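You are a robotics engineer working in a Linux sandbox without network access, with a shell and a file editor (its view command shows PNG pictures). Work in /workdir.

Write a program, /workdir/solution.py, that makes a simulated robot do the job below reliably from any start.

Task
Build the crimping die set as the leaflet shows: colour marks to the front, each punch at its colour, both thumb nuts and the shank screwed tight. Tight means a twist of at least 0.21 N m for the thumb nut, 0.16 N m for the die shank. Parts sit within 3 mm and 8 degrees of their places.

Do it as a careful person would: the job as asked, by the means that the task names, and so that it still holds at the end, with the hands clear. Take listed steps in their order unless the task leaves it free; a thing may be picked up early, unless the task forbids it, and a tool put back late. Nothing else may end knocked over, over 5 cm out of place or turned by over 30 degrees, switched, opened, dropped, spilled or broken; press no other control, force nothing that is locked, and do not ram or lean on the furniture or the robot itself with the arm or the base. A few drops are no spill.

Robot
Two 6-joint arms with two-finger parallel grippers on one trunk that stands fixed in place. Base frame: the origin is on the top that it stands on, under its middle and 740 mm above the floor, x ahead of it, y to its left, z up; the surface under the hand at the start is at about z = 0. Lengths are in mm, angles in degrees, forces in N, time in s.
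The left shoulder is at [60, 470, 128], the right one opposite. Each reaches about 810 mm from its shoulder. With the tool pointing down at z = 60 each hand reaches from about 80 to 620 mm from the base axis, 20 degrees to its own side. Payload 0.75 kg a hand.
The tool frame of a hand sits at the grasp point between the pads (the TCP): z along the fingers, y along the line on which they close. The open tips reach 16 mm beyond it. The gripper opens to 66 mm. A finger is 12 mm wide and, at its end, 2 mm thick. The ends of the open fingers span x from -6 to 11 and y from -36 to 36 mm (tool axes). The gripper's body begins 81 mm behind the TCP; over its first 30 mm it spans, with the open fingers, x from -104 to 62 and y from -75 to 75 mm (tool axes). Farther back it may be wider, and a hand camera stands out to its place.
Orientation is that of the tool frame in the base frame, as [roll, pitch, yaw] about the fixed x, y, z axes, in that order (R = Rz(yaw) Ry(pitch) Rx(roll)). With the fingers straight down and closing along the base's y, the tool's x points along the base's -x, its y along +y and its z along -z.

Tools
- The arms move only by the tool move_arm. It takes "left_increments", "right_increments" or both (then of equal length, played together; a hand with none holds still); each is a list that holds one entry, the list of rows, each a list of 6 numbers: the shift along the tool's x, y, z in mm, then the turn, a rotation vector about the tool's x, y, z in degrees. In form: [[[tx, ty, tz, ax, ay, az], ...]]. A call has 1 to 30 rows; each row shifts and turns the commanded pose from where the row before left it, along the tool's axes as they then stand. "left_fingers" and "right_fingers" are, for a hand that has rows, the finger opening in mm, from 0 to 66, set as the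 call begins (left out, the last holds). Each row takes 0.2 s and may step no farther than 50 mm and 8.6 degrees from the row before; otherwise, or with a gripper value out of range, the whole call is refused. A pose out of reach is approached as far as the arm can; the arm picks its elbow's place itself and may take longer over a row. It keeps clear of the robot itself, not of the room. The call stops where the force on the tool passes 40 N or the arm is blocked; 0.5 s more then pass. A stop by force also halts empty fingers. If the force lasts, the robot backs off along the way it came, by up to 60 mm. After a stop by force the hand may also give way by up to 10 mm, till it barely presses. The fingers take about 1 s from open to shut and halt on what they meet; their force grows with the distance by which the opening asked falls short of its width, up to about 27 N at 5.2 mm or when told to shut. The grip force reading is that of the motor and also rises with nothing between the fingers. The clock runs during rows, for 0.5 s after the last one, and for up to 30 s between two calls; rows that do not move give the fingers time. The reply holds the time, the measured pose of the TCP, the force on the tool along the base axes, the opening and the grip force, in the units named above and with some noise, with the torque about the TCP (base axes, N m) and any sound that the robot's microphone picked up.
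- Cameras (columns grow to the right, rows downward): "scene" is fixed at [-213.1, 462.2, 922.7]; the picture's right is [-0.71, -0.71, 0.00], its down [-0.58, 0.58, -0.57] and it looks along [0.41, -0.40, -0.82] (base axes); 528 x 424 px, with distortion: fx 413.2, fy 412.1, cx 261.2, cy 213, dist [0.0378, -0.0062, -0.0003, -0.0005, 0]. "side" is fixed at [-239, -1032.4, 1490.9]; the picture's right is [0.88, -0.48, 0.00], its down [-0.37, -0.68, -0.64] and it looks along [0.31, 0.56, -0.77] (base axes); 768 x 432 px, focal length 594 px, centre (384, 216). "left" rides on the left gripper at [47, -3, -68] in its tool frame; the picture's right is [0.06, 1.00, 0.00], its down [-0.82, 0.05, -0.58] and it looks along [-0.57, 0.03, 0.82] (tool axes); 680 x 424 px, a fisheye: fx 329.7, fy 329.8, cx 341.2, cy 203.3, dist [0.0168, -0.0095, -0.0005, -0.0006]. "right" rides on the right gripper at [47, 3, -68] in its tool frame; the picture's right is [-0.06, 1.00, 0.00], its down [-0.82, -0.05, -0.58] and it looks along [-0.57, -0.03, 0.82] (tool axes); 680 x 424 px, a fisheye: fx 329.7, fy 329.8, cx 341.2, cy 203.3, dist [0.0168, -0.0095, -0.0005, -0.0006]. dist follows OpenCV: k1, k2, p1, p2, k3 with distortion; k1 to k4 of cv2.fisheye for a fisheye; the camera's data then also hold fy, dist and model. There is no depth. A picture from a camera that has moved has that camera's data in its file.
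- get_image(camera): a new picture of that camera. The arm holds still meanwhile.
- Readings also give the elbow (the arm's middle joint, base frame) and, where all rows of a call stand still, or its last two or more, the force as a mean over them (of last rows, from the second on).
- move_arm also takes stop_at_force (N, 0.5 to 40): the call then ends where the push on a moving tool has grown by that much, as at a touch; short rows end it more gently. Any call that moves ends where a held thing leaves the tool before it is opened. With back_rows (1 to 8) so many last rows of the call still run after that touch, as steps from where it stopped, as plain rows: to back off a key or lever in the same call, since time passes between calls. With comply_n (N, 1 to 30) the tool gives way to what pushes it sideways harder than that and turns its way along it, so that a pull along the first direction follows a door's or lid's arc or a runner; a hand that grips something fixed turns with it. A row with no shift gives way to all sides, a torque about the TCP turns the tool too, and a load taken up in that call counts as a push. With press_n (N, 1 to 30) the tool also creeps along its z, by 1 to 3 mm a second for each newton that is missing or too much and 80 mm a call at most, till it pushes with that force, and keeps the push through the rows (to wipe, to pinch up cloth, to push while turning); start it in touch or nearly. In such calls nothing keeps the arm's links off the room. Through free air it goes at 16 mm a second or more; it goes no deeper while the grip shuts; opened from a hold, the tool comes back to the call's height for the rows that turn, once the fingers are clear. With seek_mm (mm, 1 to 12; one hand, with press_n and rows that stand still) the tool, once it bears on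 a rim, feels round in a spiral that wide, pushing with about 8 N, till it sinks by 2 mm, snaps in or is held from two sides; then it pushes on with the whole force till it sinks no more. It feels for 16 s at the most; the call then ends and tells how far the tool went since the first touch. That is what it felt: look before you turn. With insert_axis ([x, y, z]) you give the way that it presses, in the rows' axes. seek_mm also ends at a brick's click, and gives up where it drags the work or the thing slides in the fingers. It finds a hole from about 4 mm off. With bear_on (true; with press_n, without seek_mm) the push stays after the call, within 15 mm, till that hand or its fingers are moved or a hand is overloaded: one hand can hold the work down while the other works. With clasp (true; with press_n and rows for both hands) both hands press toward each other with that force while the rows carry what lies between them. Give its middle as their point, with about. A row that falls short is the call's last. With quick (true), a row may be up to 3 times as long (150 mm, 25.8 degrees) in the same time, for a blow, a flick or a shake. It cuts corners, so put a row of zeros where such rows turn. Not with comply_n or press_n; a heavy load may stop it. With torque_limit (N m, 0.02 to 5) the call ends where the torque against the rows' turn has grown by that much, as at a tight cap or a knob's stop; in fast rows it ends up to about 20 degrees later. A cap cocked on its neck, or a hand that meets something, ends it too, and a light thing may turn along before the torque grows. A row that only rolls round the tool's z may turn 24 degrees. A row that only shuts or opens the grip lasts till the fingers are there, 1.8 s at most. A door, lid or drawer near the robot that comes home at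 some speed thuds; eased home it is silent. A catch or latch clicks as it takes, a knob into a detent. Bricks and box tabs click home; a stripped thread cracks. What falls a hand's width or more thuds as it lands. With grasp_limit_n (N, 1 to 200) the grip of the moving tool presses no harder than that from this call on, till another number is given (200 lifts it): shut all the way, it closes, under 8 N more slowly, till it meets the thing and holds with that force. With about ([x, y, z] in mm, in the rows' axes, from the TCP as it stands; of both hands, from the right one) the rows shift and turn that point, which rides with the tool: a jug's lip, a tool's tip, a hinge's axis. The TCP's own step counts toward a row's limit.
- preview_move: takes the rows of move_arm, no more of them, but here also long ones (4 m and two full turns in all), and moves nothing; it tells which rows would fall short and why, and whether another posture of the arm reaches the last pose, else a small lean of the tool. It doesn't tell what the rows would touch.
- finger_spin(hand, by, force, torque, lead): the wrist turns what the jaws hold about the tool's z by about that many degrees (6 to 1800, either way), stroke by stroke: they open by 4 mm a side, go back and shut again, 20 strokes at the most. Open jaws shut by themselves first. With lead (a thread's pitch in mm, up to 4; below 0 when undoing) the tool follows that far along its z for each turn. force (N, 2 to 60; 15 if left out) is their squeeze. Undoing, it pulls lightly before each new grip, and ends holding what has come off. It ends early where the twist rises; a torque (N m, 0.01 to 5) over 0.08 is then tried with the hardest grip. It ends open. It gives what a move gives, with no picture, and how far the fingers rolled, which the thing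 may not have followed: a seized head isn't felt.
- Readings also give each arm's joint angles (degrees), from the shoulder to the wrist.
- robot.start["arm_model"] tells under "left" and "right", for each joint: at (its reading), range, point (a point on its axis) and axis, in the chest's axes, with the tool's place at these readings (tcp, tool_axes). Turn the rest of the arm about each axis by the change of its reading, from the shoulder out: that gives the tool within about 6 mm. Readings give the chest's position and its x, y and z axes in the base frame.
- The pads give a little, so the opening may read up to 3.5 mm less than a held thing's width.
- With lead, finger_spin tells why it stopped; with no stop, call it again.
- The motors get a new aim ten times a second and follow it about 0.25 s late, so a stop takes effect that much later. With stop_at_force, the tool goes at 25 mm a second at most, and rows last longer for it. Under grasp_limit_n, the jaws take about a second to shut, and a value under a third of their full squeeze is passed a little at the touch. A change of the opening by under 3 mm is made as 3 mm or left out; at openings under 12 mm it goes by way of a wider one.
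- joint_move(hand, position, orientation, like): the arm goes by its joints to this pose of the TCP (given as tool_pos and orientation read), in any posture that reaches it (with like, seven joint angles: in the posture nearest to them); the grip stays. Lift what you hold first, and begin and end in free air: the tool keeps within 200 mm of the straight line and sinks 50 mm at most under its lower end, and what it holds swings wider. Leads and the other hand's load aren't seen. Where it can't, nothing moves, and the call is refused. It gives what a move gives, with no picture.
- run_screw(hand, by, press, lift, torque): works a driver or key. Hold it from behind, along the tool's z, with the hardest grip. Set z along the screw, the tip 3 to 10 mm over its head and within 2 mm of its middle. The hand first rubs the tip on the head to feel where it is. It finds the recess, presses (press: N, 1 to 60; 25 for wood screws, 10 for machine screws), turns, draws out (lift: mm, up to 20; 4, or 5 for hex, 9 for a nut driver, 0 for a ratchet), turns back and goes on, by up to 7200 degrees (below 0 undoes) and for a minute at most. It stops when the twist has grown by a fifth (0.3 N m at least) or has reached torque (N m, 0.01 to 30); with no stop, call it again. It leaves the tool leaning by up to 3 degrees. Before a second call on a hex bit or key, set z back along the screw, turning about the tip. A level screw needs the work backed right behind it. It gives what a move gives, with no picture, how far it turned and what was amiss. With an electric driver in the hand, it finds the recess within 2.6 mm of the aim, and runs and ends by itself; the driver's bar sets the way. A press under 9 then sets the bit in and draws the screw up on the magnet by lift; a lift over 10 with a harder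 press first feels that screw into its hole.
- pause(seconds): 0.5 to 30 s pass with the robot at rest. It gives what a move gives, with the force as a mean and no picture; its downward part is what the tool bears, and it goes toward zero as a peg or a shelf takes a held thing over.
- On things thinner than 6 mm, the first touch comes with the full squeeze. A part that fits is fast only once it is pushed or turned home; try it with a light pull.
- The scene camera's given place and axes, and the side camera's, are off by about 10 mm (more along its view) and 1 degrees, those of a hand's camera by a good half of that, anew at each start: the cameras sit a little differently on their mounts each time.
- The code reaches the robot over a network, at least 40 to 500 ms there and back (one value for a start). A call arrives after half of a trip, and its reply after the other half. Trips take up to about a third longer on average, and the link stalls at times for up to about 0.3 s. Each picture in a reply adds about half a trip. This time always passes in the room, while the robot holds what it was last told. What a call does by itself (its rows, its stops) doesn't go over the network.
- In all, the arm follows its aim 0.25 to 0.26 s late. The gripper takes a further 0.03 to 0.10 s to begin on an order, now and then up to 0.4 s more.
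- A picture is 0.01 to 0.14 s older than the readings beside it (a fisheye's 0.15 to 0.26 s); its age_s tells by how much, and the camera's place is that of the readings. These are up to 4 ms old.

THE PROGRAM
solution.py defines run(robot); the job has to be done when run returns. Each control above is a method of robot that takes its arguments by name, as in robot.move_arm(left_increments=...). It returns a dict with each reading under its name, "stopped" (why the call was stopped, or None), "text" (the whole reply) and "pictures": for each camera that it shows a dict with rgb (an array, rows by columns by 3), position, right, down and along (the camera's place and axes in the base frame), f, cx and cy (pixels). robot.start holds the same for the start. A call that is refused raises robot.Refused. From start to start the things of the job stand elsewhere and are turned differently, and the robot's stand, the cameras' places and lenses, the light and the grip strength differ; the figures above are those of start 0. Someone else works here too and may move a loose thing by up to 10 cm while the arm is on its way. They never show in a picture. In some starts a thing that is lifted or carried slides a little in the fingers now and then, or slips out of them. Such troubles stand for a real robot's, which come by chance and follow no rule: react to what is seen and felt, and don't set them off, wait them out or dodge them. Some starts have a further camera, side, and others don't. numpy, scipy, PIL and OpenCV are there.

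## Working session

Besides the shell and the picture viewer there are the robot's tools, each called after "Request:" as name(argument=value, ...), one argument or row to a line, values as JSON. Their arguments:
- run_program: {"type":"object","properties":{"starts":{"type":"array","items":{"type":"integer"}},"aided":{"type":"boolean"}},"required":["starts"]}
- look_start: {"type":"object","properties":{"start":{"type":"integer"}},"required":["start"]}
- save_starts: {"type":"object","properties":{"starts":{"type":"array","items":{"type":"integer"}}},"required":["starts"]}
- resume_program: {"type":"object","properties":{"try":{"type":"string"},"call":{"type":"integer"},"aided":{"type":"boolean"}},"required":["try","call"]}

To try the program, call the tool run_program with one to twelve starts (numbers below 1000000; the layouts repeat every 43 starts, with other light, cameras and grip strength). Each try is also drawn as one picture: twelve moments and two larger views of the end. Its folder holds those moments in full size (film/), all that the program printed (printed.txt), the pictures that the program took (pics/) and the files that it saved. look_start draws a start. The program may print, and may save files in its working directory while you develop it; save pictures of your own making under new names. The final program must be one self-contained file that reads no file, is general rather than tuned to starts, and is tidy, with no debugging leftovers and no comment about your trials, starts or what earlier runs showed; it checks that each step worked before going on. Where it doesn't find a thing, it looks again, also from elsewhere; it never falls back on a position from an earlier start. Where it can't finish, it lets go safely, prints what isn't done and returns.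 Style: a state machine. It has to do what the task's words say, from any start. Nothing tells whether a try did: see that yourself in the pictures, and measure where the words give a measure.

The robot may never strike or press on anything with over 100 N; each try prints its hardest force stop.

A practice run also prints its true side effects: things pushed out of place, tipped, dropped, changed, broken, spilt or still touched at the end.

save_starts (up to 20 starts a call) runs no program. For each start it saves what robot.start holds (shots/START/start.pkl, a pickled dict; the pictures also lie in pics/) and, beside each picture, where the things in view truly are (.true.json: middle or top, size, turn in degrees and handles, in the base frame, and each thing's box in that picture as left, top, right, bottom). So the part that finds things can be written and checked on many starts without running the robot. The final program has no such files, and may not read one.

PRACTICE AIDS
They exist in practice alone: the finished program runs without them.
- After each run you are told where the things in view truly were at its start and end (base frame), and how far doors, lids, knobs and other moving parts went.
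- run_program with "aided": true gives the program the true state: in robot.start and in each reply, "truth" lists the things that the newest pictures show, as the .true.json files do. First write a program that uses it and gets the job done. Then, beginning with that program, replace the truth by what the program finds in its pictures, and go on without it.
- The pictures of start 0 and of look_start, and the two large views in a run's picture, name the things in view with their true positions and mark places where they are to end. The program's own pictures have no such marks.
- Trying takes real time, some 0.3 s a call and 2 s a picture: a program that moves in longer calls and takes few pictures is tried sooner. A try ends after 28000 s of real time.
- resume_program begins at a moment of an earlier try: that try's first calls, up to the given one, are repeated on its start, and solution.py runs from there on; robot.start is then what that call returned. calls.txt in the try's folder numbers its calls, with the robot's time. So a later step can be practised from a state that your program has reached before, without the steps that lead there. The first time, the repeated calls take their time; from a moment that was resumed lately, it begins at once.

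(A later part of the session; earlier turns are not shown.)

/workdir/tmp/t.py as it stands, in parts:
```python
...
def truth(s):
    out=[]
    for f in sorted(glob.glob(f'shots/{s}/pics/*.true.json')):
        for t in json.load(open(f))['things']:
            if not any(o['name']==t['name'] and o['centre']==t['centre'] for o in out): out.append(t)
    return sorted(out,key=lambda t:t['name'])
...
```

View /workdir/tmp/b.png

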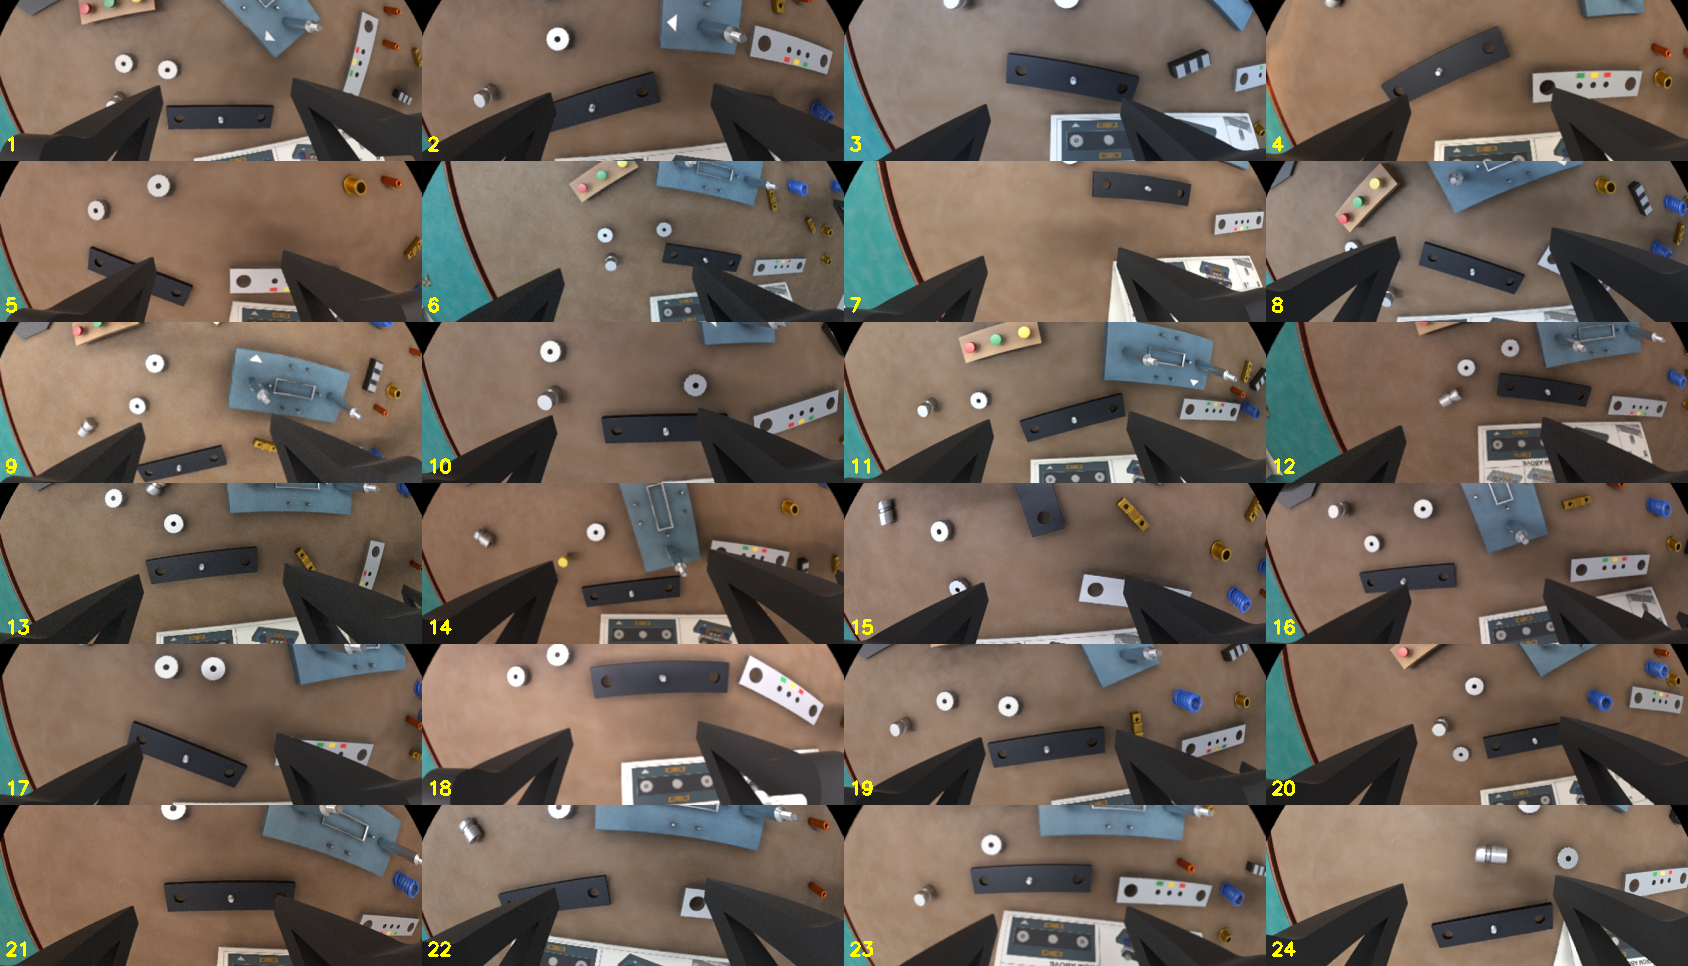

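View /workdir/tmp/c.png

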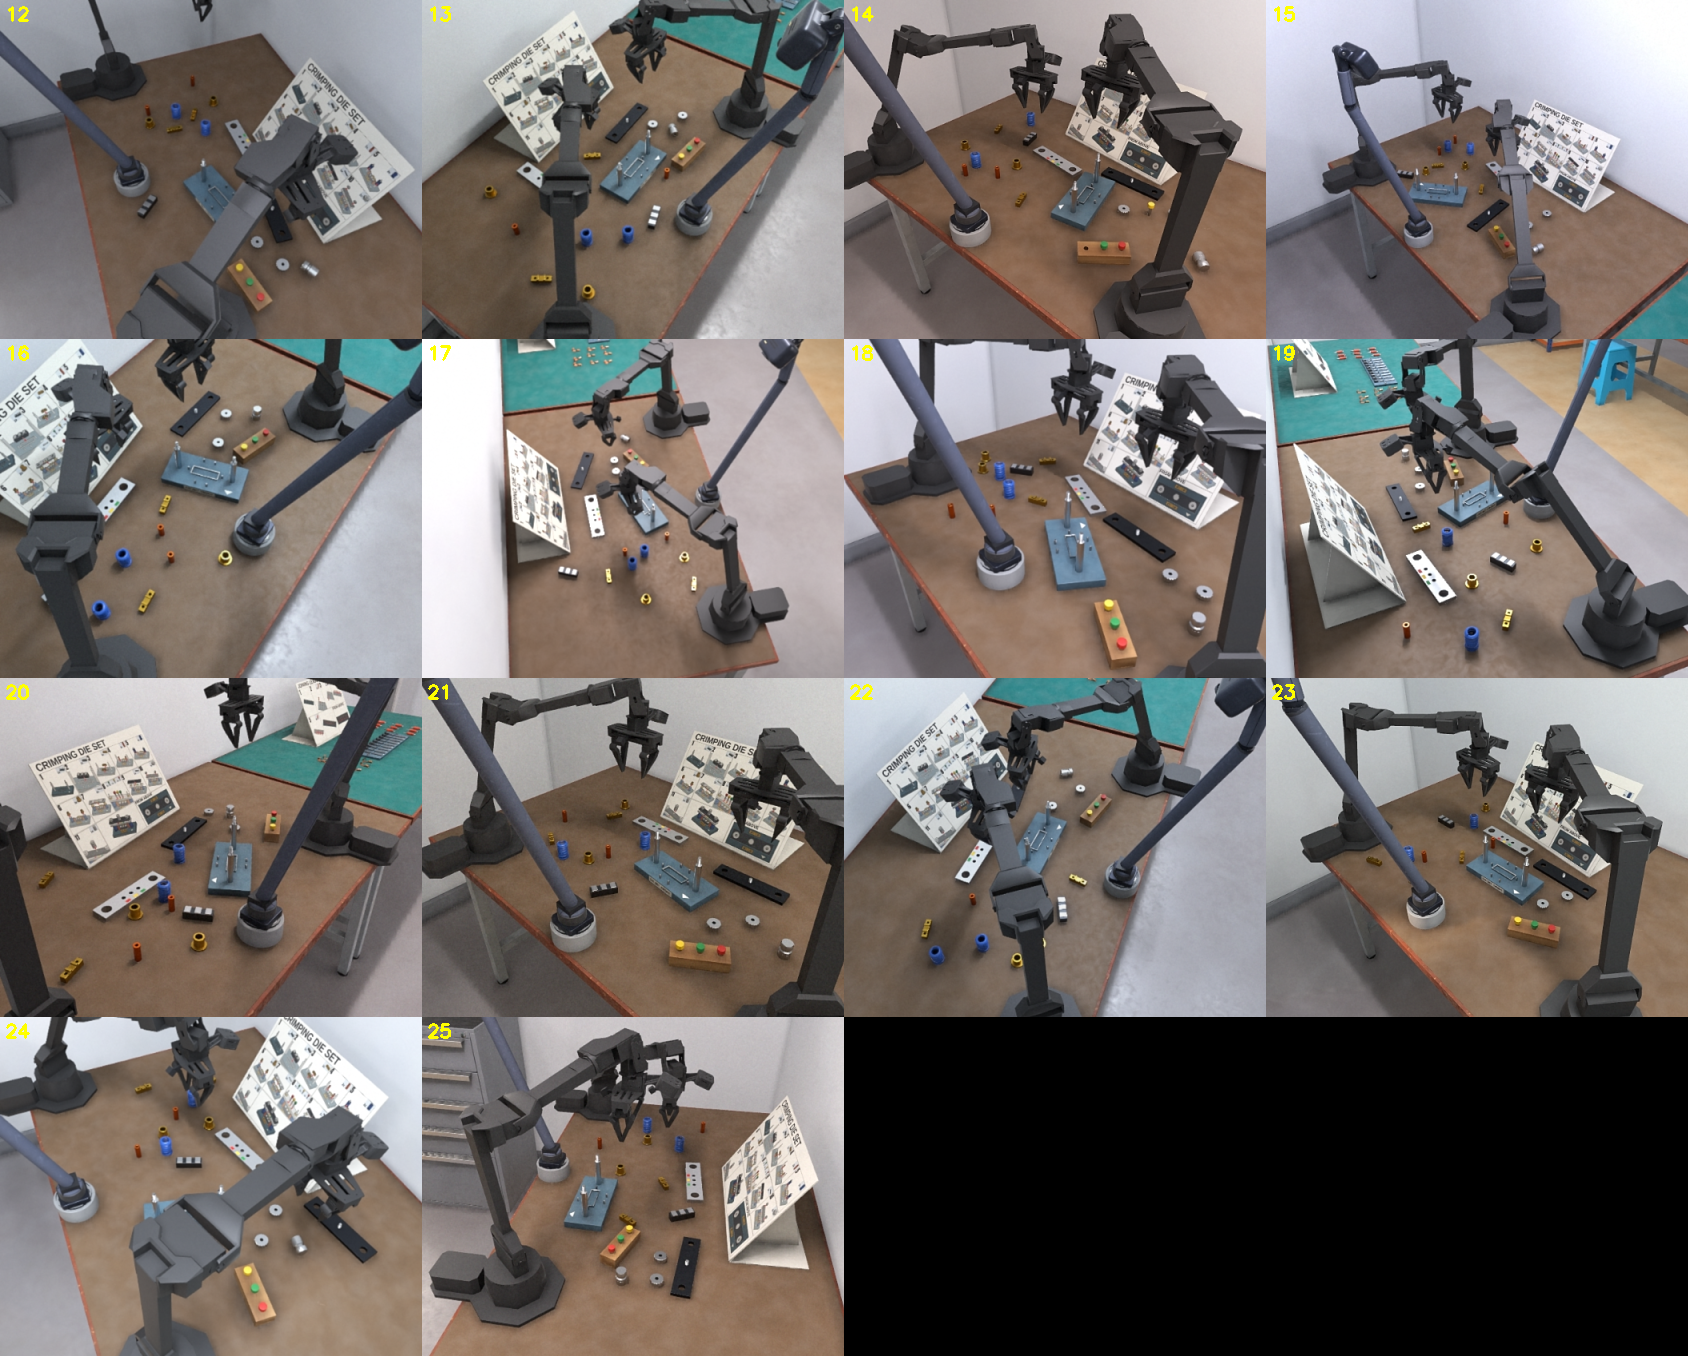

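```bash
mkdir -p /workdir/dev; cd /workdir; cat > dev/kin.py <<'E'
import numpy as np
from scipy.spatial.transform import Rotation as Rot
def rot(v):
    v=np.asarray(v,float);a=np.linalg.norm(v)
    if a<1e-12: return np.eye(3)
    x,y,z=v/a;K=np.array([[0,-z,y],[z,0,-x],[-y,x,0]])
    return np.eye(3)+np.sin(a)*K+(1-np.cos(a))*K@K
def rotvec(R): return Rot.from_matrix(R).as_rotvec()
def T(R=None,p=None):
    M=np.eye(4)
    if R is not None:M[:3,:3]=R
    if p is not None:M[:3,3]=p
    return M
def inv(M): return T(M[:3,:3].T,-M[:3,:3].T@M[:3,3])
def toolT(r,h): return T(Rot.from_euler('xyz',r[h+'_orientation'],degrees=True).as_matrix(),r[h+'_tool_pos'])
def camT(p):
    R=np.array([p['right'],p['down'],p['along']],float).T
    u,s,vt=np.linalg.svd(R);return T(u@vt,p['position'])
def ori(yaw,tilt=0):
    return rot([0,0,np.radians(yaw)])@rot([0,-np.radians(tilt),0])@np.diag([-1.,1,-1])
E
cat > tmp/t3.py <<'E'
import sys,pickle; sys.path.insert(0,'dev')
from kin import *
np.set_printoptions(precision=2,suppress=True,linewidth=200)
for s in range(0,26,2):
    d=pickle.load(open(f'shots/{s}/start.pkl','rb'))
    for h in('left','right'):
        p=d['pictures'][h];X=inv(toolT(d,h))@camT(p)
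        m=d['arm_model'][h];P=np.array(m['point'])
        print(s,h[0],X[:3,3],X[:3,0],X[:3,2],p['f'],p['cx'],p['cy'],p['rgb'].shape[:2],np.linalg.norm(np.diff(np.vstack([P[[1,3,4,5,6]],m['tcp']]),axis=0),axis=1))
E
python3 tmp/t3.py
```

```text
0 l [ 47.39  -2.78 -68.28] [ 0.06  1.   -0.  ] [-0.57  0.04  0.82] 329.7 341.2 203.3 (424, 680) [305.91 200.05  99.97 104.82  95.01]
0 r [ 46.26   3.69 -69.27] [-0.06  1.   -0.  ] [-0.57 -0.03  0.82] 329.7 341.2 203.3 (424, 680) [305.84 199.99 100.   104.73  95.02]
2 l [ 46.51  -2.75 -68.39] [0.06 1.   0.  ] [-0.57  0.03  0.82] 329.7 341.2 203.3 (424, 680) [305.92 200.01 100.01 104.72  95.02]
2 r [ 47.55   1.72 -69.28] [-0.06  1.    0.  ] [-0.57 -0.04  0.82] 329.7 341.2 203.3 (424, 680) [305.87 199.94  99.98 104.73  95.02]
4 l [ 46.62  -3.33 -68.02] [ 0.06  1.   -0.  ] [-0.57  0.04  0.82] 329.7 341.2 203.3 (424, 680) [305.91 199.92 100.   104.73  95.02]
4 r [ 47.98   2.58 -69.3 ] [-0.06  1.    0.  ] [-0.57 -0.03  0.82] 329.7 341.2 203.3 (424, 680) [305.86 199.96 100.05 104.73  95.02]
6 l [ 47.07  -3.6  -68.19] [ 0.06  1.   -0.  ] [-0.57  0.04  0.82] 329.7 341.2 203.3 (424, 680) [305.87 200.02 100.   104.72  95.02]
6 r [ 47.68   3.68 -68.79] [-0.06  1.   -0.  ] [-0.57 -0.03  0.82] 329.7 341.2 203.3 (424, 680) [305.86 200.06  99.91 104.72  95.02]
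8 l [ 47.32  -3.09 -67.98] [0.06 1.   0.  ] [-0.57  0.03  0.82] 329.7 341.2 203.3 (424, 680) [305.88 199.99 100.04 104.72  95.02]
8 r [ 47.59   3.5  -69.09] [-0.06  1.    0.  ] [-0.57 -0.03  0.82] 329.7 341.2 203.3 (424, 680) [305.9  199.9  100.09 104.83  94.92]
10 l [ 47.52  -2.6  -68.01] [0.06 1.   0.  ] [-0.57  0.03  0.82] 329.7 341.2 203.3 (424, 680) [305.91 199.94 100.04 104.73  95.03]
10 r [ 46.79   3.2  -68.74] [-0.06  1.    0.  ] [-0.57 -0.04  0.82] 329.7 341.2 203.3 (424, 680) [305.84 199.99  99.99 104.73  95.02]
12 l [ 46.73  -3.32 -68.32] [ 0.06  1.   -0.  ] [-0.57  0.04  0.82] 329.7 341.2 203.3 (424, 680) [305.93 199.99  99.99 104.82  94.92]
12 r [ 47.74   2.72 -68.84] [-0.06  1.   -0.  ] [-0.57 -0.03  0.82] 329.7 341.2 203.3 (424, 680) [305.85 199.98 100.06 104.81  95.01]
14 l [ 47.02  -2.47 -68.18] [ 0.06  1.   -0.  ] [-0.57  0.03  0.82] 329.7 341.2 203.3 (424, 680) [305.88 200.01  99.97 104.73  95.02]
14 r [ 46.33   2.87 -69.09] [-0.06  1.    0.  ] [-0.57 -0.03  0.82] 329.7 341.2 203.3 (424, 680) [305.86 199.99 100.   104.82  94.92]
16 l [ 47.46  -3.17 -68.43] [ 0.06  1.   -0.  ] [-0.57  0.04  0.82] 329.7 341.2 203.3 (424, 680) [305.84 200.05  99.97 104.73  95.03]
16 r [ 46.98   3.44 -68.96] [-0.06  1.   -0.  ] [-0.57 -0.03  0.82] 329.7 341.2 203.3 (424, 680) [305.93 200.    99.99 104.82  95.02]
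18 l [ 47.04  -2.25 -68.2 ] [ 0.06  1.   -0.  ] [-0.57  0.03  0.82] 329.7 341.2 203.3 (424, 680) [305.95 199.97 100.02 104.83  94.92]
18 r [ 46.16   2.41 -68.84] [-0.06  1.    0.  ] [-0.57 -0.03  0.82] 329.7 341.2 203.3 (424, 680) [305.83 200.05 100.02 104.73  95.03]
20 l [ 47.03  -2.52 -68.43] [0.06 1.   0.  ] [-0.57  0.03  0.82] 329.7 341.2 203.3 (424, 680) [305.93 199.93 100.06 104.72  95.02]
20 r [ 46.66   2.16 -68.88] [-0.06  1.    0.  ] [-0.57 -0.03  0.82] 329.7 341.2 203.3 (424, 680) [305.92 200.03  99.98 104.72  95.01]
22 l [ 46.32  -2.97 -68.3 ] [ 0.06  1.   -0.  ] [-0.57  0.03  0.82] 329.7 341.2 203.3 (424, 680) [305.88 200.01 100.04 104.73  95.02]
22 r [ 47.52   2.05 -68.56] [-0.06  1.    0.  ] [-0.57 -0.03  0.82] 329.7 341.2 203.3 (424, 680) [305.87 199.96 100.02 104.72  95.02]
24 l [ 46.92  -3.41 -68.13] [ 0.06  1.   -0.  ] [-0.57  0.03  0.82] 329.7 341.2 203.3 (424, 680) [305.85 200.02 100.   104.73  95.03]
24 r [ 48.1    3.56 -69.2 ] [-0.06  1.   -0.  ] [-0.57 -0.03  0.82] 329.7 341.2 203.3 (424, 680) [305.88 200.03 100.   104.72  95.02]
```

```bash
cd /workdir; cat > dev/rob.py <<'E'
import numpy as np, pickle, time
from kin import *
class Dev:
    def __init__(s,robot):
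        s.robot=robot;s.r=robot.start;s.log=[]
        s.cmd={h:toolT(robot.start,h) for h in('left','right')}
        s.X={h:inv(toolT(robot.start,h))@camT(robot.start['pictures'][h]) for h in('left','right')}
        s.truth=robot.start.get('truth')
    def rows(s,A,B,step=30,ang=7):
        rv=rotvec(A[:3,:3].T@B[:3,:3]);d=B[:3,3]-A[:3,3]
        n=int(max(1,np.ceil(np.linalg.norm(d)/step),np.ceil(np.degrees(np.linalg.norm(rv))/ang)))
        out=[];R=A[:3,:3]
        for i in range(n):
            out.append([float(x) for x in(*(R.T@d/n),*np.degrees(rv/n))]);R=R@rot(rv/n)
        return out
    def go(s,h,*Ts,f=None,hold=0,step=30,ang=7,v=False,**kw):
        rows=[];A=s.cmd[h]
        for B in Ts: rows+=s.rows(A,B,step,ang);A=B
        rows+=[[0]*6]*hold
        while rows:
            k={h+'_increments':[rows[:30]],**kw};rows=rows[30:]
            if f is not None:k[h+'_fingers']=f
            s.r=r=s.robot.move_arm(**k)
            if r['stopped']: print('STOP',r['stopped']);A=toolT(r,h);break
        s.cmd[h]=A
        M=toolT(r,h)
        if v: print('go',h,A[:3,3].round(1),'err',(M[:3,3]-A[:3,3]).round(1),np.degrees(rotvec(M[:3,:3]@A[:3,:3].T)).round(2),'t',r['t'],'F',r[h+'_wrist_force'],r[h+'_finger_gap'],r[h+'_grasp_force'])
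        return r
    def pic(s,h,tag=''):
        g=s.robot.get_image(camera=h);p=g['pictures'][h]
        s.log.append(dict(h=h,tag=tag,pic=p,r={k:v for k,v in s.r.items() if k not in('pictures','text','truth')},truth=g.get('truth'),cmd=s.cmd.get(h)))
        return p
    def aim(s,h,pt,dist,yaw,tilt):
        R=ori(yaw,tilt);X=s.X[h]
        return T(R,np.array(pt,float)-R@(X[:3,3]+X[:3,2]*dist))
    def up(s,h,z):
        A=s.cmd[h].copy();A[2,3]=max(z,A[2,3]);return A
    def save(s): pickle.dump(s.log,open('log.pkl','wb'))
E
cat > solution.py <<'E'
import sys; sys.path.insert(0,'/workdir/dev')
from rob import *
def run(robot):
    d=Dev(robot)
    import json,glob
    sys.path.insert(0,'/workdir/tmp')
    import os; cwd=os.getcwd(); os.chdir('/workdir')
    from t import truth
    TT=truth(15); os.chdir(cwd)
    for t in TT: print(t['name'],t['centre'],t['yaw'])
    S={'left':np.array([60,470]),'right':np.array([60,-470])}
    def visit(h,c,tag,views):
        az=np.degrees(np.arctan2(c[1]-S[h][1],c[0]-S[h][0]))
        first=True
        for dist,dy,tilt in views:
            B=d.aim(h,c,dist,az+dy,tilt)
            if first:
                U=B.copy();U[2,3]=170
                d.go(h,d.up(h,170),U,B,hold=1);first=False
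            else: d.go(h,B,hold=1)
            d.pic(h,tag)
    d.go('right',T(ori(0),[350,-350,250]))
    seen=set()
    for t in TT:
        if t['name'] in('stop post','die spring','guide bush','strip guide','punch plate') and t['name'] not in seen and t['centre'][1]>50 and t['centre'][0]>300:
            seen.add(t['name']);c=t['centre']
            visit('left',c,t['name'],[(150,0,-30),(145,0,0),(160,0,25)])
    visit('left',[185,152,40],'shoe',[(260,0,0),(240,0,-30),(230,40,0),(230,80,0),(230,-40,0),(230,-80,0),(290,-60,20)])
    visit('left',[155,344,12],'anvil',[(150,0,-30),(145,0,-10),(145,60,-10)])
    d.go('left',d.up('left',200),T(ori(-40),[350,250,250]))
    visit('right',[200,-209,40],'rack',[(150,0,-30),(145,0,0),(170,-50,25)])
    visit('right',[432,-201,8],'nut',[(125,0,-30),(125,0,0),(150,0,30)])
    visit('right',[266,-64,8],'top',[(180,0,-30),(150,0,0),(190,0,25)])
    visit('right',[300,-345,12],'shank',[(150,0,-30),(145,0,0),(160,0,25),(160,-40,25),(160,40,25)])
    d.go('right',d.up('right',200))
    # look at the other hand
    d.go('left',T(ori(0),[330,110,200]),hold=1)
    d.go('right',d.aim('right',[330,110,280],260,90,55),hold=1);d.pic('right','hand')
    d.go('left',T(ori(-80),[330,110,200]),hold=1);d.pic('right','hand')
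    d.go('left',T(ori(-80),[330,110,200]),hold=6,f=20);d.pic('right','hand')
    d.save()
E
```

```text
(no output)
```

Request:
run_program(
  starts=[15],
  aided=true,
)

```text
start 15: the program ran to its end; ended at 118 s after 88 calls; force stops 0; side effects: none; picture: runs/005_start15/film.png
truly, at the start (base frame, mm): die shoe middle [185.0, 152.0, 63.0], turned 131.0 degrees; anvil middle [155.0, 344.0, 12.0], turned -52.0 degrees; strip guide middle [301.0, 316.0, 10.0], turned 148.0 degrees; stop post middle [362.0, 391.0, 20.0], turned -125.0 degrees; die spring middle [412.0, 395.0, 25.0], turned -96.0 degrees; guide bush middle [388.0, 238.0, 14.0], turned 100.0 degrees; strip guide middle [340.0, 70.0, 10.0], turned 46.0 degrees; stop post middle [475.0, 425.0, 20.0], turned 113.0 degrees; die spring middle [477.0, 314.0, 25.0], turned -128.0 degrees; guide bush middle [237.0, 312.0, 14.0], turned 169.0 degrees; punch plate middle [467.0, 91.0, 6.0], turned -101.0 degrees; wire punch middle [188.0, -249.0, 26.0], turned -106.0 degrees; sleeve punch middle [211.0, -168.0, 26.0], turned -106.0 degrees; trim punch middle [200.0, -209.0, 26.0], turned -106.0 degrees; top plate middle [266.0, -64.0, 11.0], turned 11.0 degrees; thumb nut middle [432.0, -201.0, 8.0], turned -109.0 degrees
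truly, at the end (base frame, mm): die shoe middle [185.0, 152.0, 63.0], turned 131.0 degrees; anvil middle [155.0, 344.0, 12.0], turned -52.0 degrees; strip guide middle [301.0, 316.0, 10.0], turned 148.0 degrees; stop post middle [362.0, 391.0, 20.0], turned -125.0 degrees; die spring middle [412.0, 395.0, 25.0], turned -96.0 degrees; guide bush middle [388.0, 238.0, 14.0], turned 100.0 degrees; strip guide middle [340.0, 70.0, 10.0], turned 46.0 degrees; stop post middle [475.0, 425.0, 20.0], turned 113.0 degrees; die spring middle [477.0, 314.0, 25.0], turned -128.0 degrees; guide bush middle [237.0, 312.0, 14.0], turned 169.0 degrees; punch plate middle [467.0, 91.0, 6.0], turned -101.0 degrees; wire punch middle [188.0, -249.0, 26.0], turned -106.0 degrees; sleeve punch middle [211.0, -168.0, 26.0], turned -106.0 degrees; trim punch middle [200.0, -209.0, 26.0], turned -106.0 degrees; top plate middle [266.0, -64.0, 11.0], turned 11.0 degrees; thumb nut middle [432.0, -201.0, 8.0], turned -109.0 degrees
anvil [155.0, 344.0, 12.0] -52.0
die shoe [185.0, 152.0, 63.0] 131.0
die spring [412.0, 395.0, 25.0] -96.0
die spring [477.0, 314.0, 25.0] -128.0
guide bush [388.0, 238.0, 14.0] 100.0
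guide bush [237.0, 312.0, 14.0] 169.0
punch plate [467.0, 91.0, 6.0] -101.0
sleeve punch [211.0, -168.0, 26.0] -106.0
stop post [362.0, 391.0, 20.0] -125.0
stop post [475.0, 425.0, 20.0] 113.0
strip guide [301.0, 316.0, 10.0] 148.0
strip guide [340.0, 70.0, 10.0] 46.0
thumb nut [432.0, -201.0, 8.0] -109.0
top plate [266.0, -64.0, 11.0] 11.0
trim punch [200.0, -209.0, 26.0] -106.0
wire punch [188.0, -249.0, 26.0] -106.0
```

```bash
cd /workdir; cat > tmp/show.py <<'E'
import pickle,sys,cv2,numpy as np
run,out,cols,sc=sys.argv[1],sys.argv[2],int(sys.argv[3]),float(sys.argv[4])
x0,y0,x1,y1=eval(sys.argv[5]);idx=eval(sys.argv[6])
L=pickle.load(open(f'runs/{run}/log.pkl','rb'))
ims=[]
for i in idx:
    im=np.ascontiguousarray(L[i]['pic']['rgb'][y0:y1,x0:x1,::-1][::-1,::-1]);im=cv2.resize(im,None,fx=sc,fy=sc,interpolation=cv2.INTER_CUBIC if sc>1 else cv2.INTER_AREA)
    cv2.putText(im,f"{i} {L[i]['tag']}",(5,18),0,0.55,(0,255,255),2);ims.append(im)
while len(ims)%cols: ims.append(ims[0]*0)
cv2.imwrite(out,np.vstack([np.hstack(ims[i:i+cols]) for i in range(0,len(ims),cols)]))
print(len(L))
E
python3 tmp/show.py 005_start15 tmp/b.png 6 1.4 "(240,110,440,310)" "list(range(15))+list(range(22,40))"; python3 tmp/show.py 005_start15 tmp/c.png 3 0.85 "(0,0,680,424)" "[15,16,17,18,20,21,39,40,41]"
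```

```text
42
42
```

View /workdir/tmp/b.png

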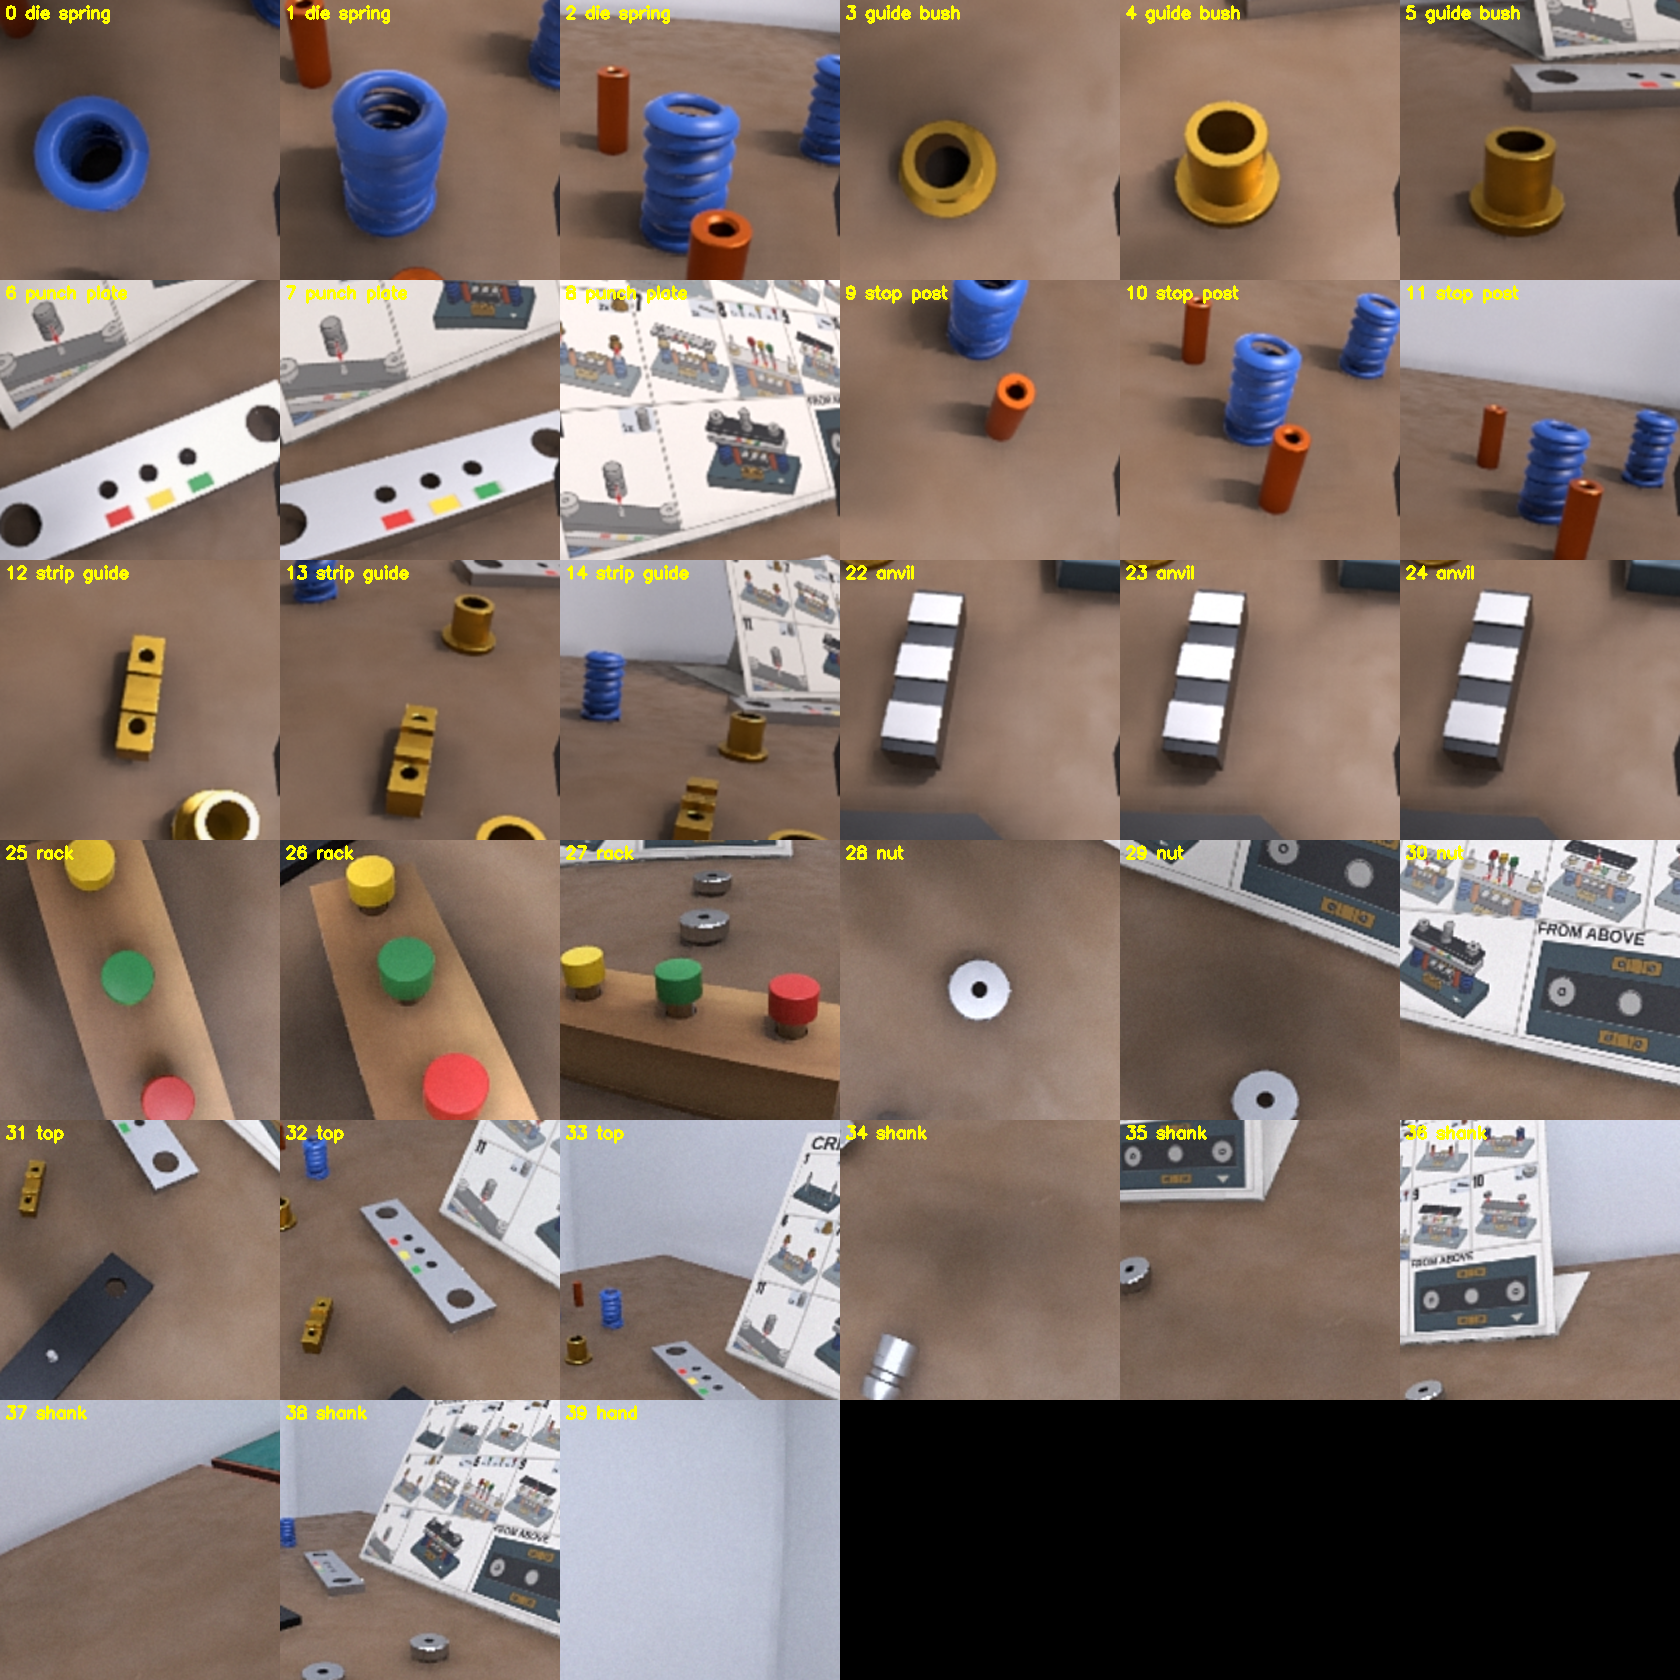

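View /workdir/tmp/c.png

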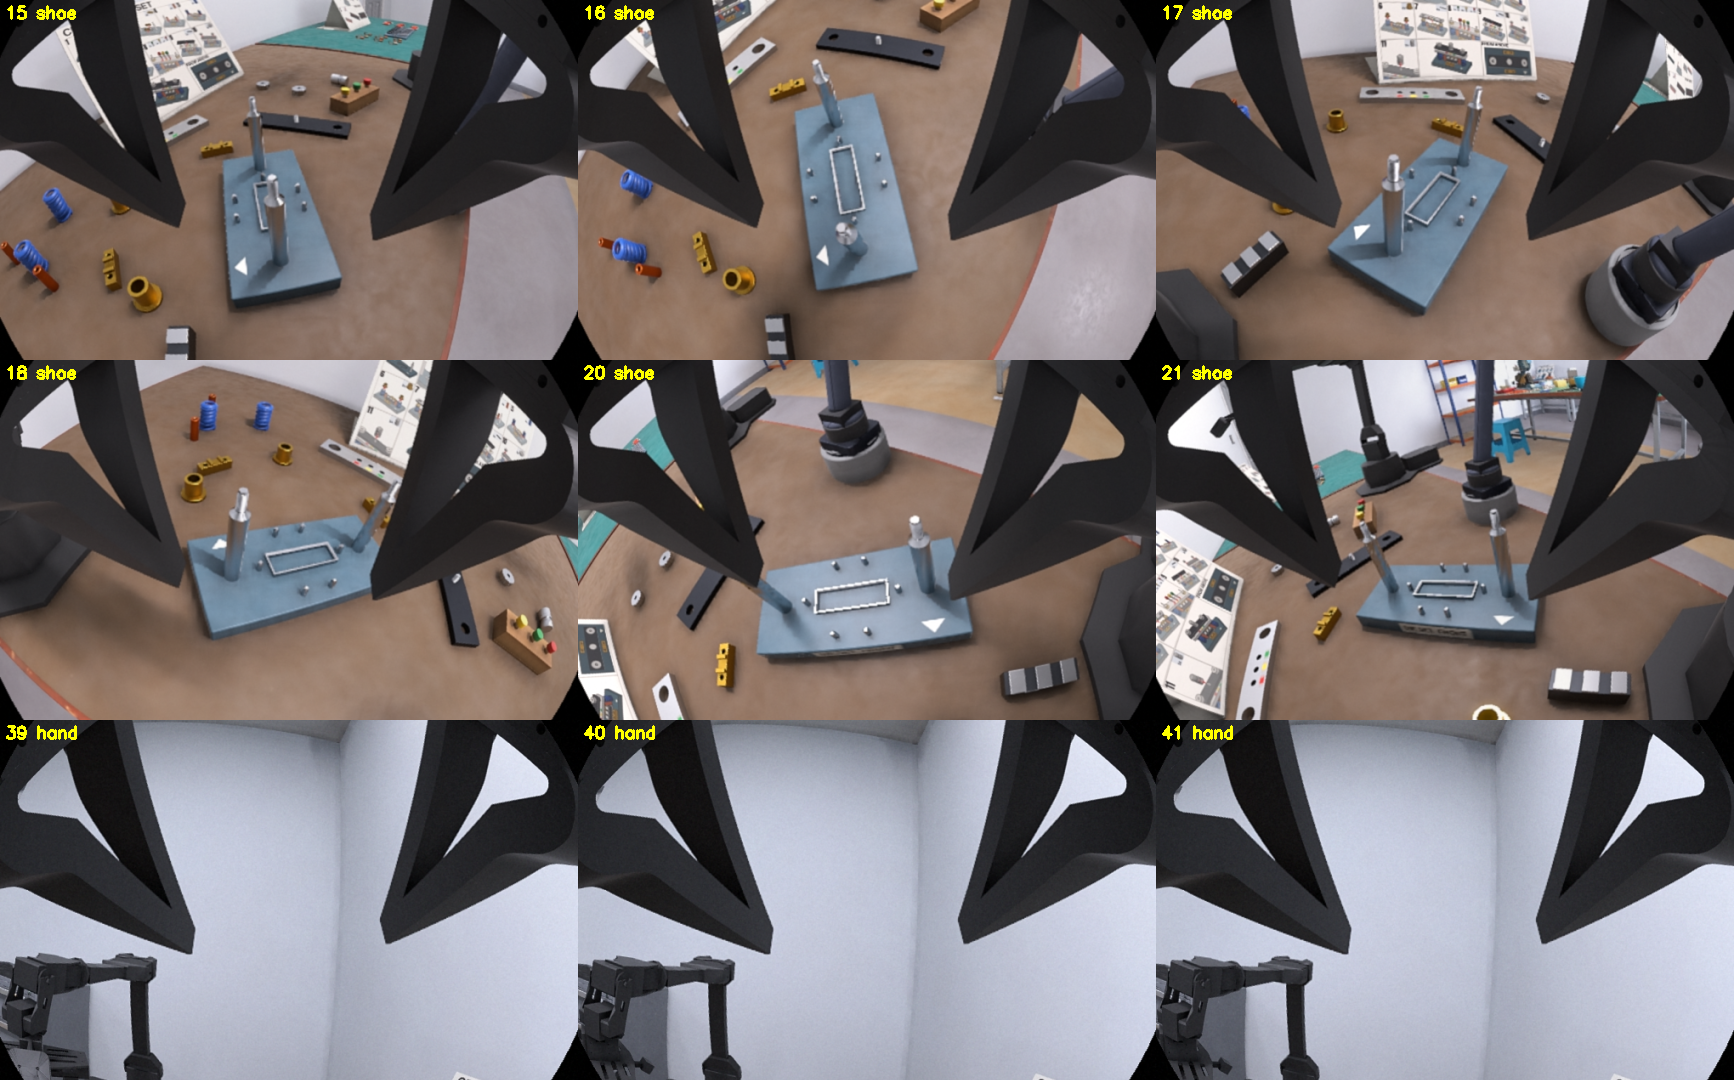

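```bash
cd /workdir; cat > tmp/t4.py <<'E'
import sys,pickle; sys.path.insert(0,'dev')
from kin import *
np.set_printoptions(precision=1,suppress=True,linewidth=200)
L=pickle.load(open('runs/005_start15/log.pkl','rb'))
for i,e in enumerate(L):
    h=e['h'];M=toolT(e['r'],h);A=e['cmd']
    print(i,h[0],e['tag'],A[:3,3],M[:3,3]-A[:3,3],np.degrees(rotvec(M[:3,:3]@A[:3,:3].T)),np.array(e['r'][h+'_joint angles'])[[0,1,3,4,5,6]],[k for k in e['r'] if not(k.startswith('left_') or k.startswith('right_') or k.startswith('chest') or 'allow' in k or k in('t','stopped'))])
E
python3 tmp/t4.py; head -c 600 runs/005_start15/calls.txt
```

```text
0 l die spring [405.4 393.8  91.4] [ 1.7 -3.   2.5] [-0.7 -0.7  0.3] [12.4 23.6 88.   0.8 97.6  0.5] []
1 l die spring [376.6 400.1  75.3] [ 1.5 -1.4 -1.7] [-0.3  0.4  0.3] [ 12.4   1.8 118.8   0.5  59.8   0.4] []
2 l die spring [346.2 406.   63. ] [ 1.3 -0.2  0.9] [-0.4  0.3  0.2] [ 12.5 -15.5 144.3   0.3  26.5   0.5] []
3 l guide bush [381.4 239.5  80.4] [4.3 1.  3.5] [-0.2 -0.7  0.4] [ 35.2  32.3  75.5   0.  101.5   0.3] []
4 l guide bush [357.5 256.7  64.3] [ 2.8  0.8 -2.4] [0.2 0.5 0.4] [ 35.2  10.  110.3   0.1  60.3   0.2] []
5 l guide bush [331.9 274.1  52. ] [1.9 0.4 1.2] [0.1 0.3 0.2] [ 35.7  -6.  137.3  -0.5  24.    0.9] []
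6 l punch plate [460.7  93.4  72.4] [-26.8  44.6  87.9] [-7.4 -9.5  2.3] [ 41.8  53.1  19.5  -0.6 125.5   1. ] ['left hand out of reach, approached as far as the arm can']
7 l punch plate [439.2 113.6  56.3] [-29.8  45.   77.2] [-6.9 -9.   1.6] [42.2 15.5 88.3 -1.2 65.   1.2] []
8 l punch plate [416.3 134.3  44. ] [-23.9  38.4  79.5] [ -7.9 -10.2   1.9] [ 42.6   0.4 118.7  -4.3  23.2   4.6] []
9 l stop post [355.3 390.1  86.4] [-35.3  38.4  36.4] [ -9.  -10.8   1.4] [  6.4  -2.1 115.1   3.6  85.   -9.3] []
10 l stop post [326.8 397.7  70.3] [-32.5  31.   28.5] [ -8.9 -10.2   1.3] [  3.1 -24.5 140.7  10.3  53.4 -15.7] []
11 l stop post [296.8 405.   58. ] [-30.3  27.1  24. ] [ -9.  -10.4   1.4] [ -4.8 -45.1 163.4  32.3  31.1 -40.1] []
12 l strip guide [294.4 317.2  76.4] [-29.4  35.   36.4] [ -9.1 -11.    1.8] [ 28.9  -7.5 122.8   1.2  80.6  -2.9] []
13 l strip guide [269.6 333.2  60.3] [-29.   29.   28.7] [ -8.7 -10.4   1.5] [ 28.5 -31.3 147.4   3.2  50.7  -4.3] []
14 l strip guide [243.3 349.4  48. ] [-25.9  24.9  22.5] [ -9.  -10.8   1.3] [ 25.9 -56.3 169.5  10.4  28.5 -12.4] []
15 l shoe [141.8 244.4 184.3] [-46.4  47.4   9.5] [ -8.  -11.3   1.9] [ 91.6 -40.3 131.8 -11.8  81.2  26. ] []
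16 l shoe [174.5 163.1 196. ] [-51.5  50.6  29.3] [ -8.3 -11.4   1.7] [ 78.5  -5.7  99.2  -3.1 105.6  13.2] []
17 l shoe [108.2 187.7 159.8] [-40.   38.9  16. ] [ -8.3 -11.    1.7] [ 98.  -25.9 126.3 -12.7  73.4  74. ] []
18 l shoe [103.2 130.  159.8] [-40.8  44.8  21.6] [ -7.9 -11.5   0.9] [ 98.  -15.6 116.7 -13.1  73.1 113.4] []
19 l shoe [206.8 233.9 159.8] [-46.   41.6  28.5] [ -8.6 -11.1   1.5] [ 69.4 -34.7 129.8  -7.8  73.2 -36.3] []
20 l shoe [254.3 200.7 159.8] [-47.7  48.3  39.4] [ -8.1 -10.7   1.3] [ 60.5 -25.7 121.5  -5.7  71.9 -85.6] []
21 l shoe [284.9 289.3 158. ] [-46.6  45.3  35.7] [ -8.9 -11.3   1.5] [  16.   -31.9  129.3   24.5   77.7 -117.9] []
22 l anvil [149.2 347.4  78.4] [-32.1  28.3  21.9] [ -9.2 -11.2   1.4] [ 60.  -31.9 145.9  -0.6  82.2   9.4] ['left hand out of reach, approached as far as the arm can']
23 l anvil [137.2 363.7  67.7] [-19.8  12.3  31.8] [6.7 0.9 1.9] [ 60.  -31.9 146.1  -0.8  82.    9.3] ['left hand out of reach, approached as far as the arm can']
24 l anvil [129.  338.4  67.7] [-11.7  36.7  31.3] [  5.5   4.  -56.2] [ 59.8 -31.9 146.1  -0.6  81.7  11.1] ['left hand out of reach, approached as far as the arm can']
25 r rack [ 195.2 -214.9  106.2] [0.4 0.2 4.5] [ 1.1 -1.  -0.3] [ 62.   10.4 104.5   0.   93.8   0.6] []
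26 r rack [ 181.5 -240.8   89.5] [0.8 0.9 0.1] [ 0.2 -0.2 -0.4] [ 62.1 -11.8 130.6  -0.1  61.    0.7] []
27 r rack [ 125.3 -222.4   81.8] [ 1.1 -0.4  2.8] [ 0.9 -0.7 -0.2] [ 94.7 -14.9 139.2 -31.4  56.  101.2] []
28 r nut [ 427.3 -203.6   49.3] [ -8.9   1.1 120.8] [ 1.  -1.  -0.6] [ 36.4  41.9  41.5   0.9 125.1   1.3] ['right hand out of reach, approached as far as the arm can']
29 r nut [ 411.2 -215.3   41.1] [ -6.4   1.  115.7] [ 0.6 -0.1 -0.7] [36.4 14.3 84.8  0.4 80.5  1. ] []
30 r nut [ 381.6 -235.6   34.6] [ -6.   -1.  117.2] [ 0.8 -0.7 -0.9] [ 36.9  -9.2 120.8  -1.3  37.4   2.8] []
31 r top [259.2 -71.9 104.1] [ 21.7 -45.4 185.2] [ 12.6 -11.4  -6.9] [ 59.1  25.7  42.6  -3.  125.2   2.4] ['right hand out of reach, approached as far as the arm can']
32 r top [246.8 -98.7  61.6] [ 29.2 -31.9 175.4] [ 12.1 -10.8  -6.8] [59.6 -2.1 92.4 -4.3 74.1  3.9] []
33 r top [ 221.3 -145.8   59.8] [ 24.7 -28.6 162.6] [ 12.2 -11.1  -6.9] [ 61.4 -25.8 125.7  -9.8  39.6   9.6] []
34 r shank [ 292.7 -347.2   78.2] [ -1.5 -37.  131.8] [ 13.3 -11.6  -6.7] [ 15.8 -11.7 107.7   5.7  98.6  -6.9] []
35 r shank [ 266.8 -360.8   61.5] [  1.7 -26.5 122. ] [ 12.9 -10.8  -6.6] [ 13.6 -35.2 131.5   9.7  69.9  -9.6] []
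36 r shank [ 239.6 -374.4   48.8] [  3.3 -19.4 116.2] [ 13.4 -10.9  -6.6] [  7.7 -59.7 152.6  19.6  50.  -19. ] []
37 r shank [ 234.8 -328.7   48.8] [  6.6 -24.1 120.7] [ 12.7 -10.9  -7. ] [ 58.6 -44.5 144.3 -32.1  62.1  92.3] []
38 r shank [ 272.6 -406.4   48.8] [ -2.9 -20.5 110.2] [ 13.5 -10.7  -6.7] [ -26.6  -37.   145.6   44.4   71.4 -103. ] []
39 r hand [324.8 -66.5 278.3] [-18.6 -92.2 188.8] [ 12.5 -10.8  -6.9] [ 31.9 -17.8  86.7  49.5  61.9 -60.3] []
40 r hand [324.8 -66.5 278.3] [-18.8 -91.9 189.3] [ 12.7 -10.7  -6.9] [ 31.9 -17.8  86.7  49.6  61.9 -60.3] []
41 r hand [324.8 -66.5 278.3] [-18.7 -91.8 189.4] [ 12.7 -10.7  -6.8] [ 31.9 -17.8  86.7  49.6  61.9 -60.3] []
1 2.9 s move_arm
2 5.8 s move_arm
3 6.0 s get_image
4 7.8 s move_arm
5 7.9 s get_image
6 9.5 s move_arm
7 9.6 s get_image
8 13.6 s move_arm
9 13.7 s get_image
10 15.6 s move_arm
11 15.7 s get_image
12 17.3 s move_arm
13 17.4 s get_image
14 20.5 s move_arm
15 20.6 s get_image
16 22.4 s move_arm
17 22.5 s get_image
18 24.2 s move_arm
19 24.3 s get_image
20 28.5 s move_arm
21 28.6 s get_image
22 30.4 s move_arm
23 30.5 s get_image
24 32.2 s move_arm
25 32.3 s get_image
26 36.5 s move_arm
27 36.6 s get_image
28 38.4 s move_arm
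29 38.5 s get_image
30 40.1 s move_arm
31 40.2 s get_image
32 43.7 s mo
```

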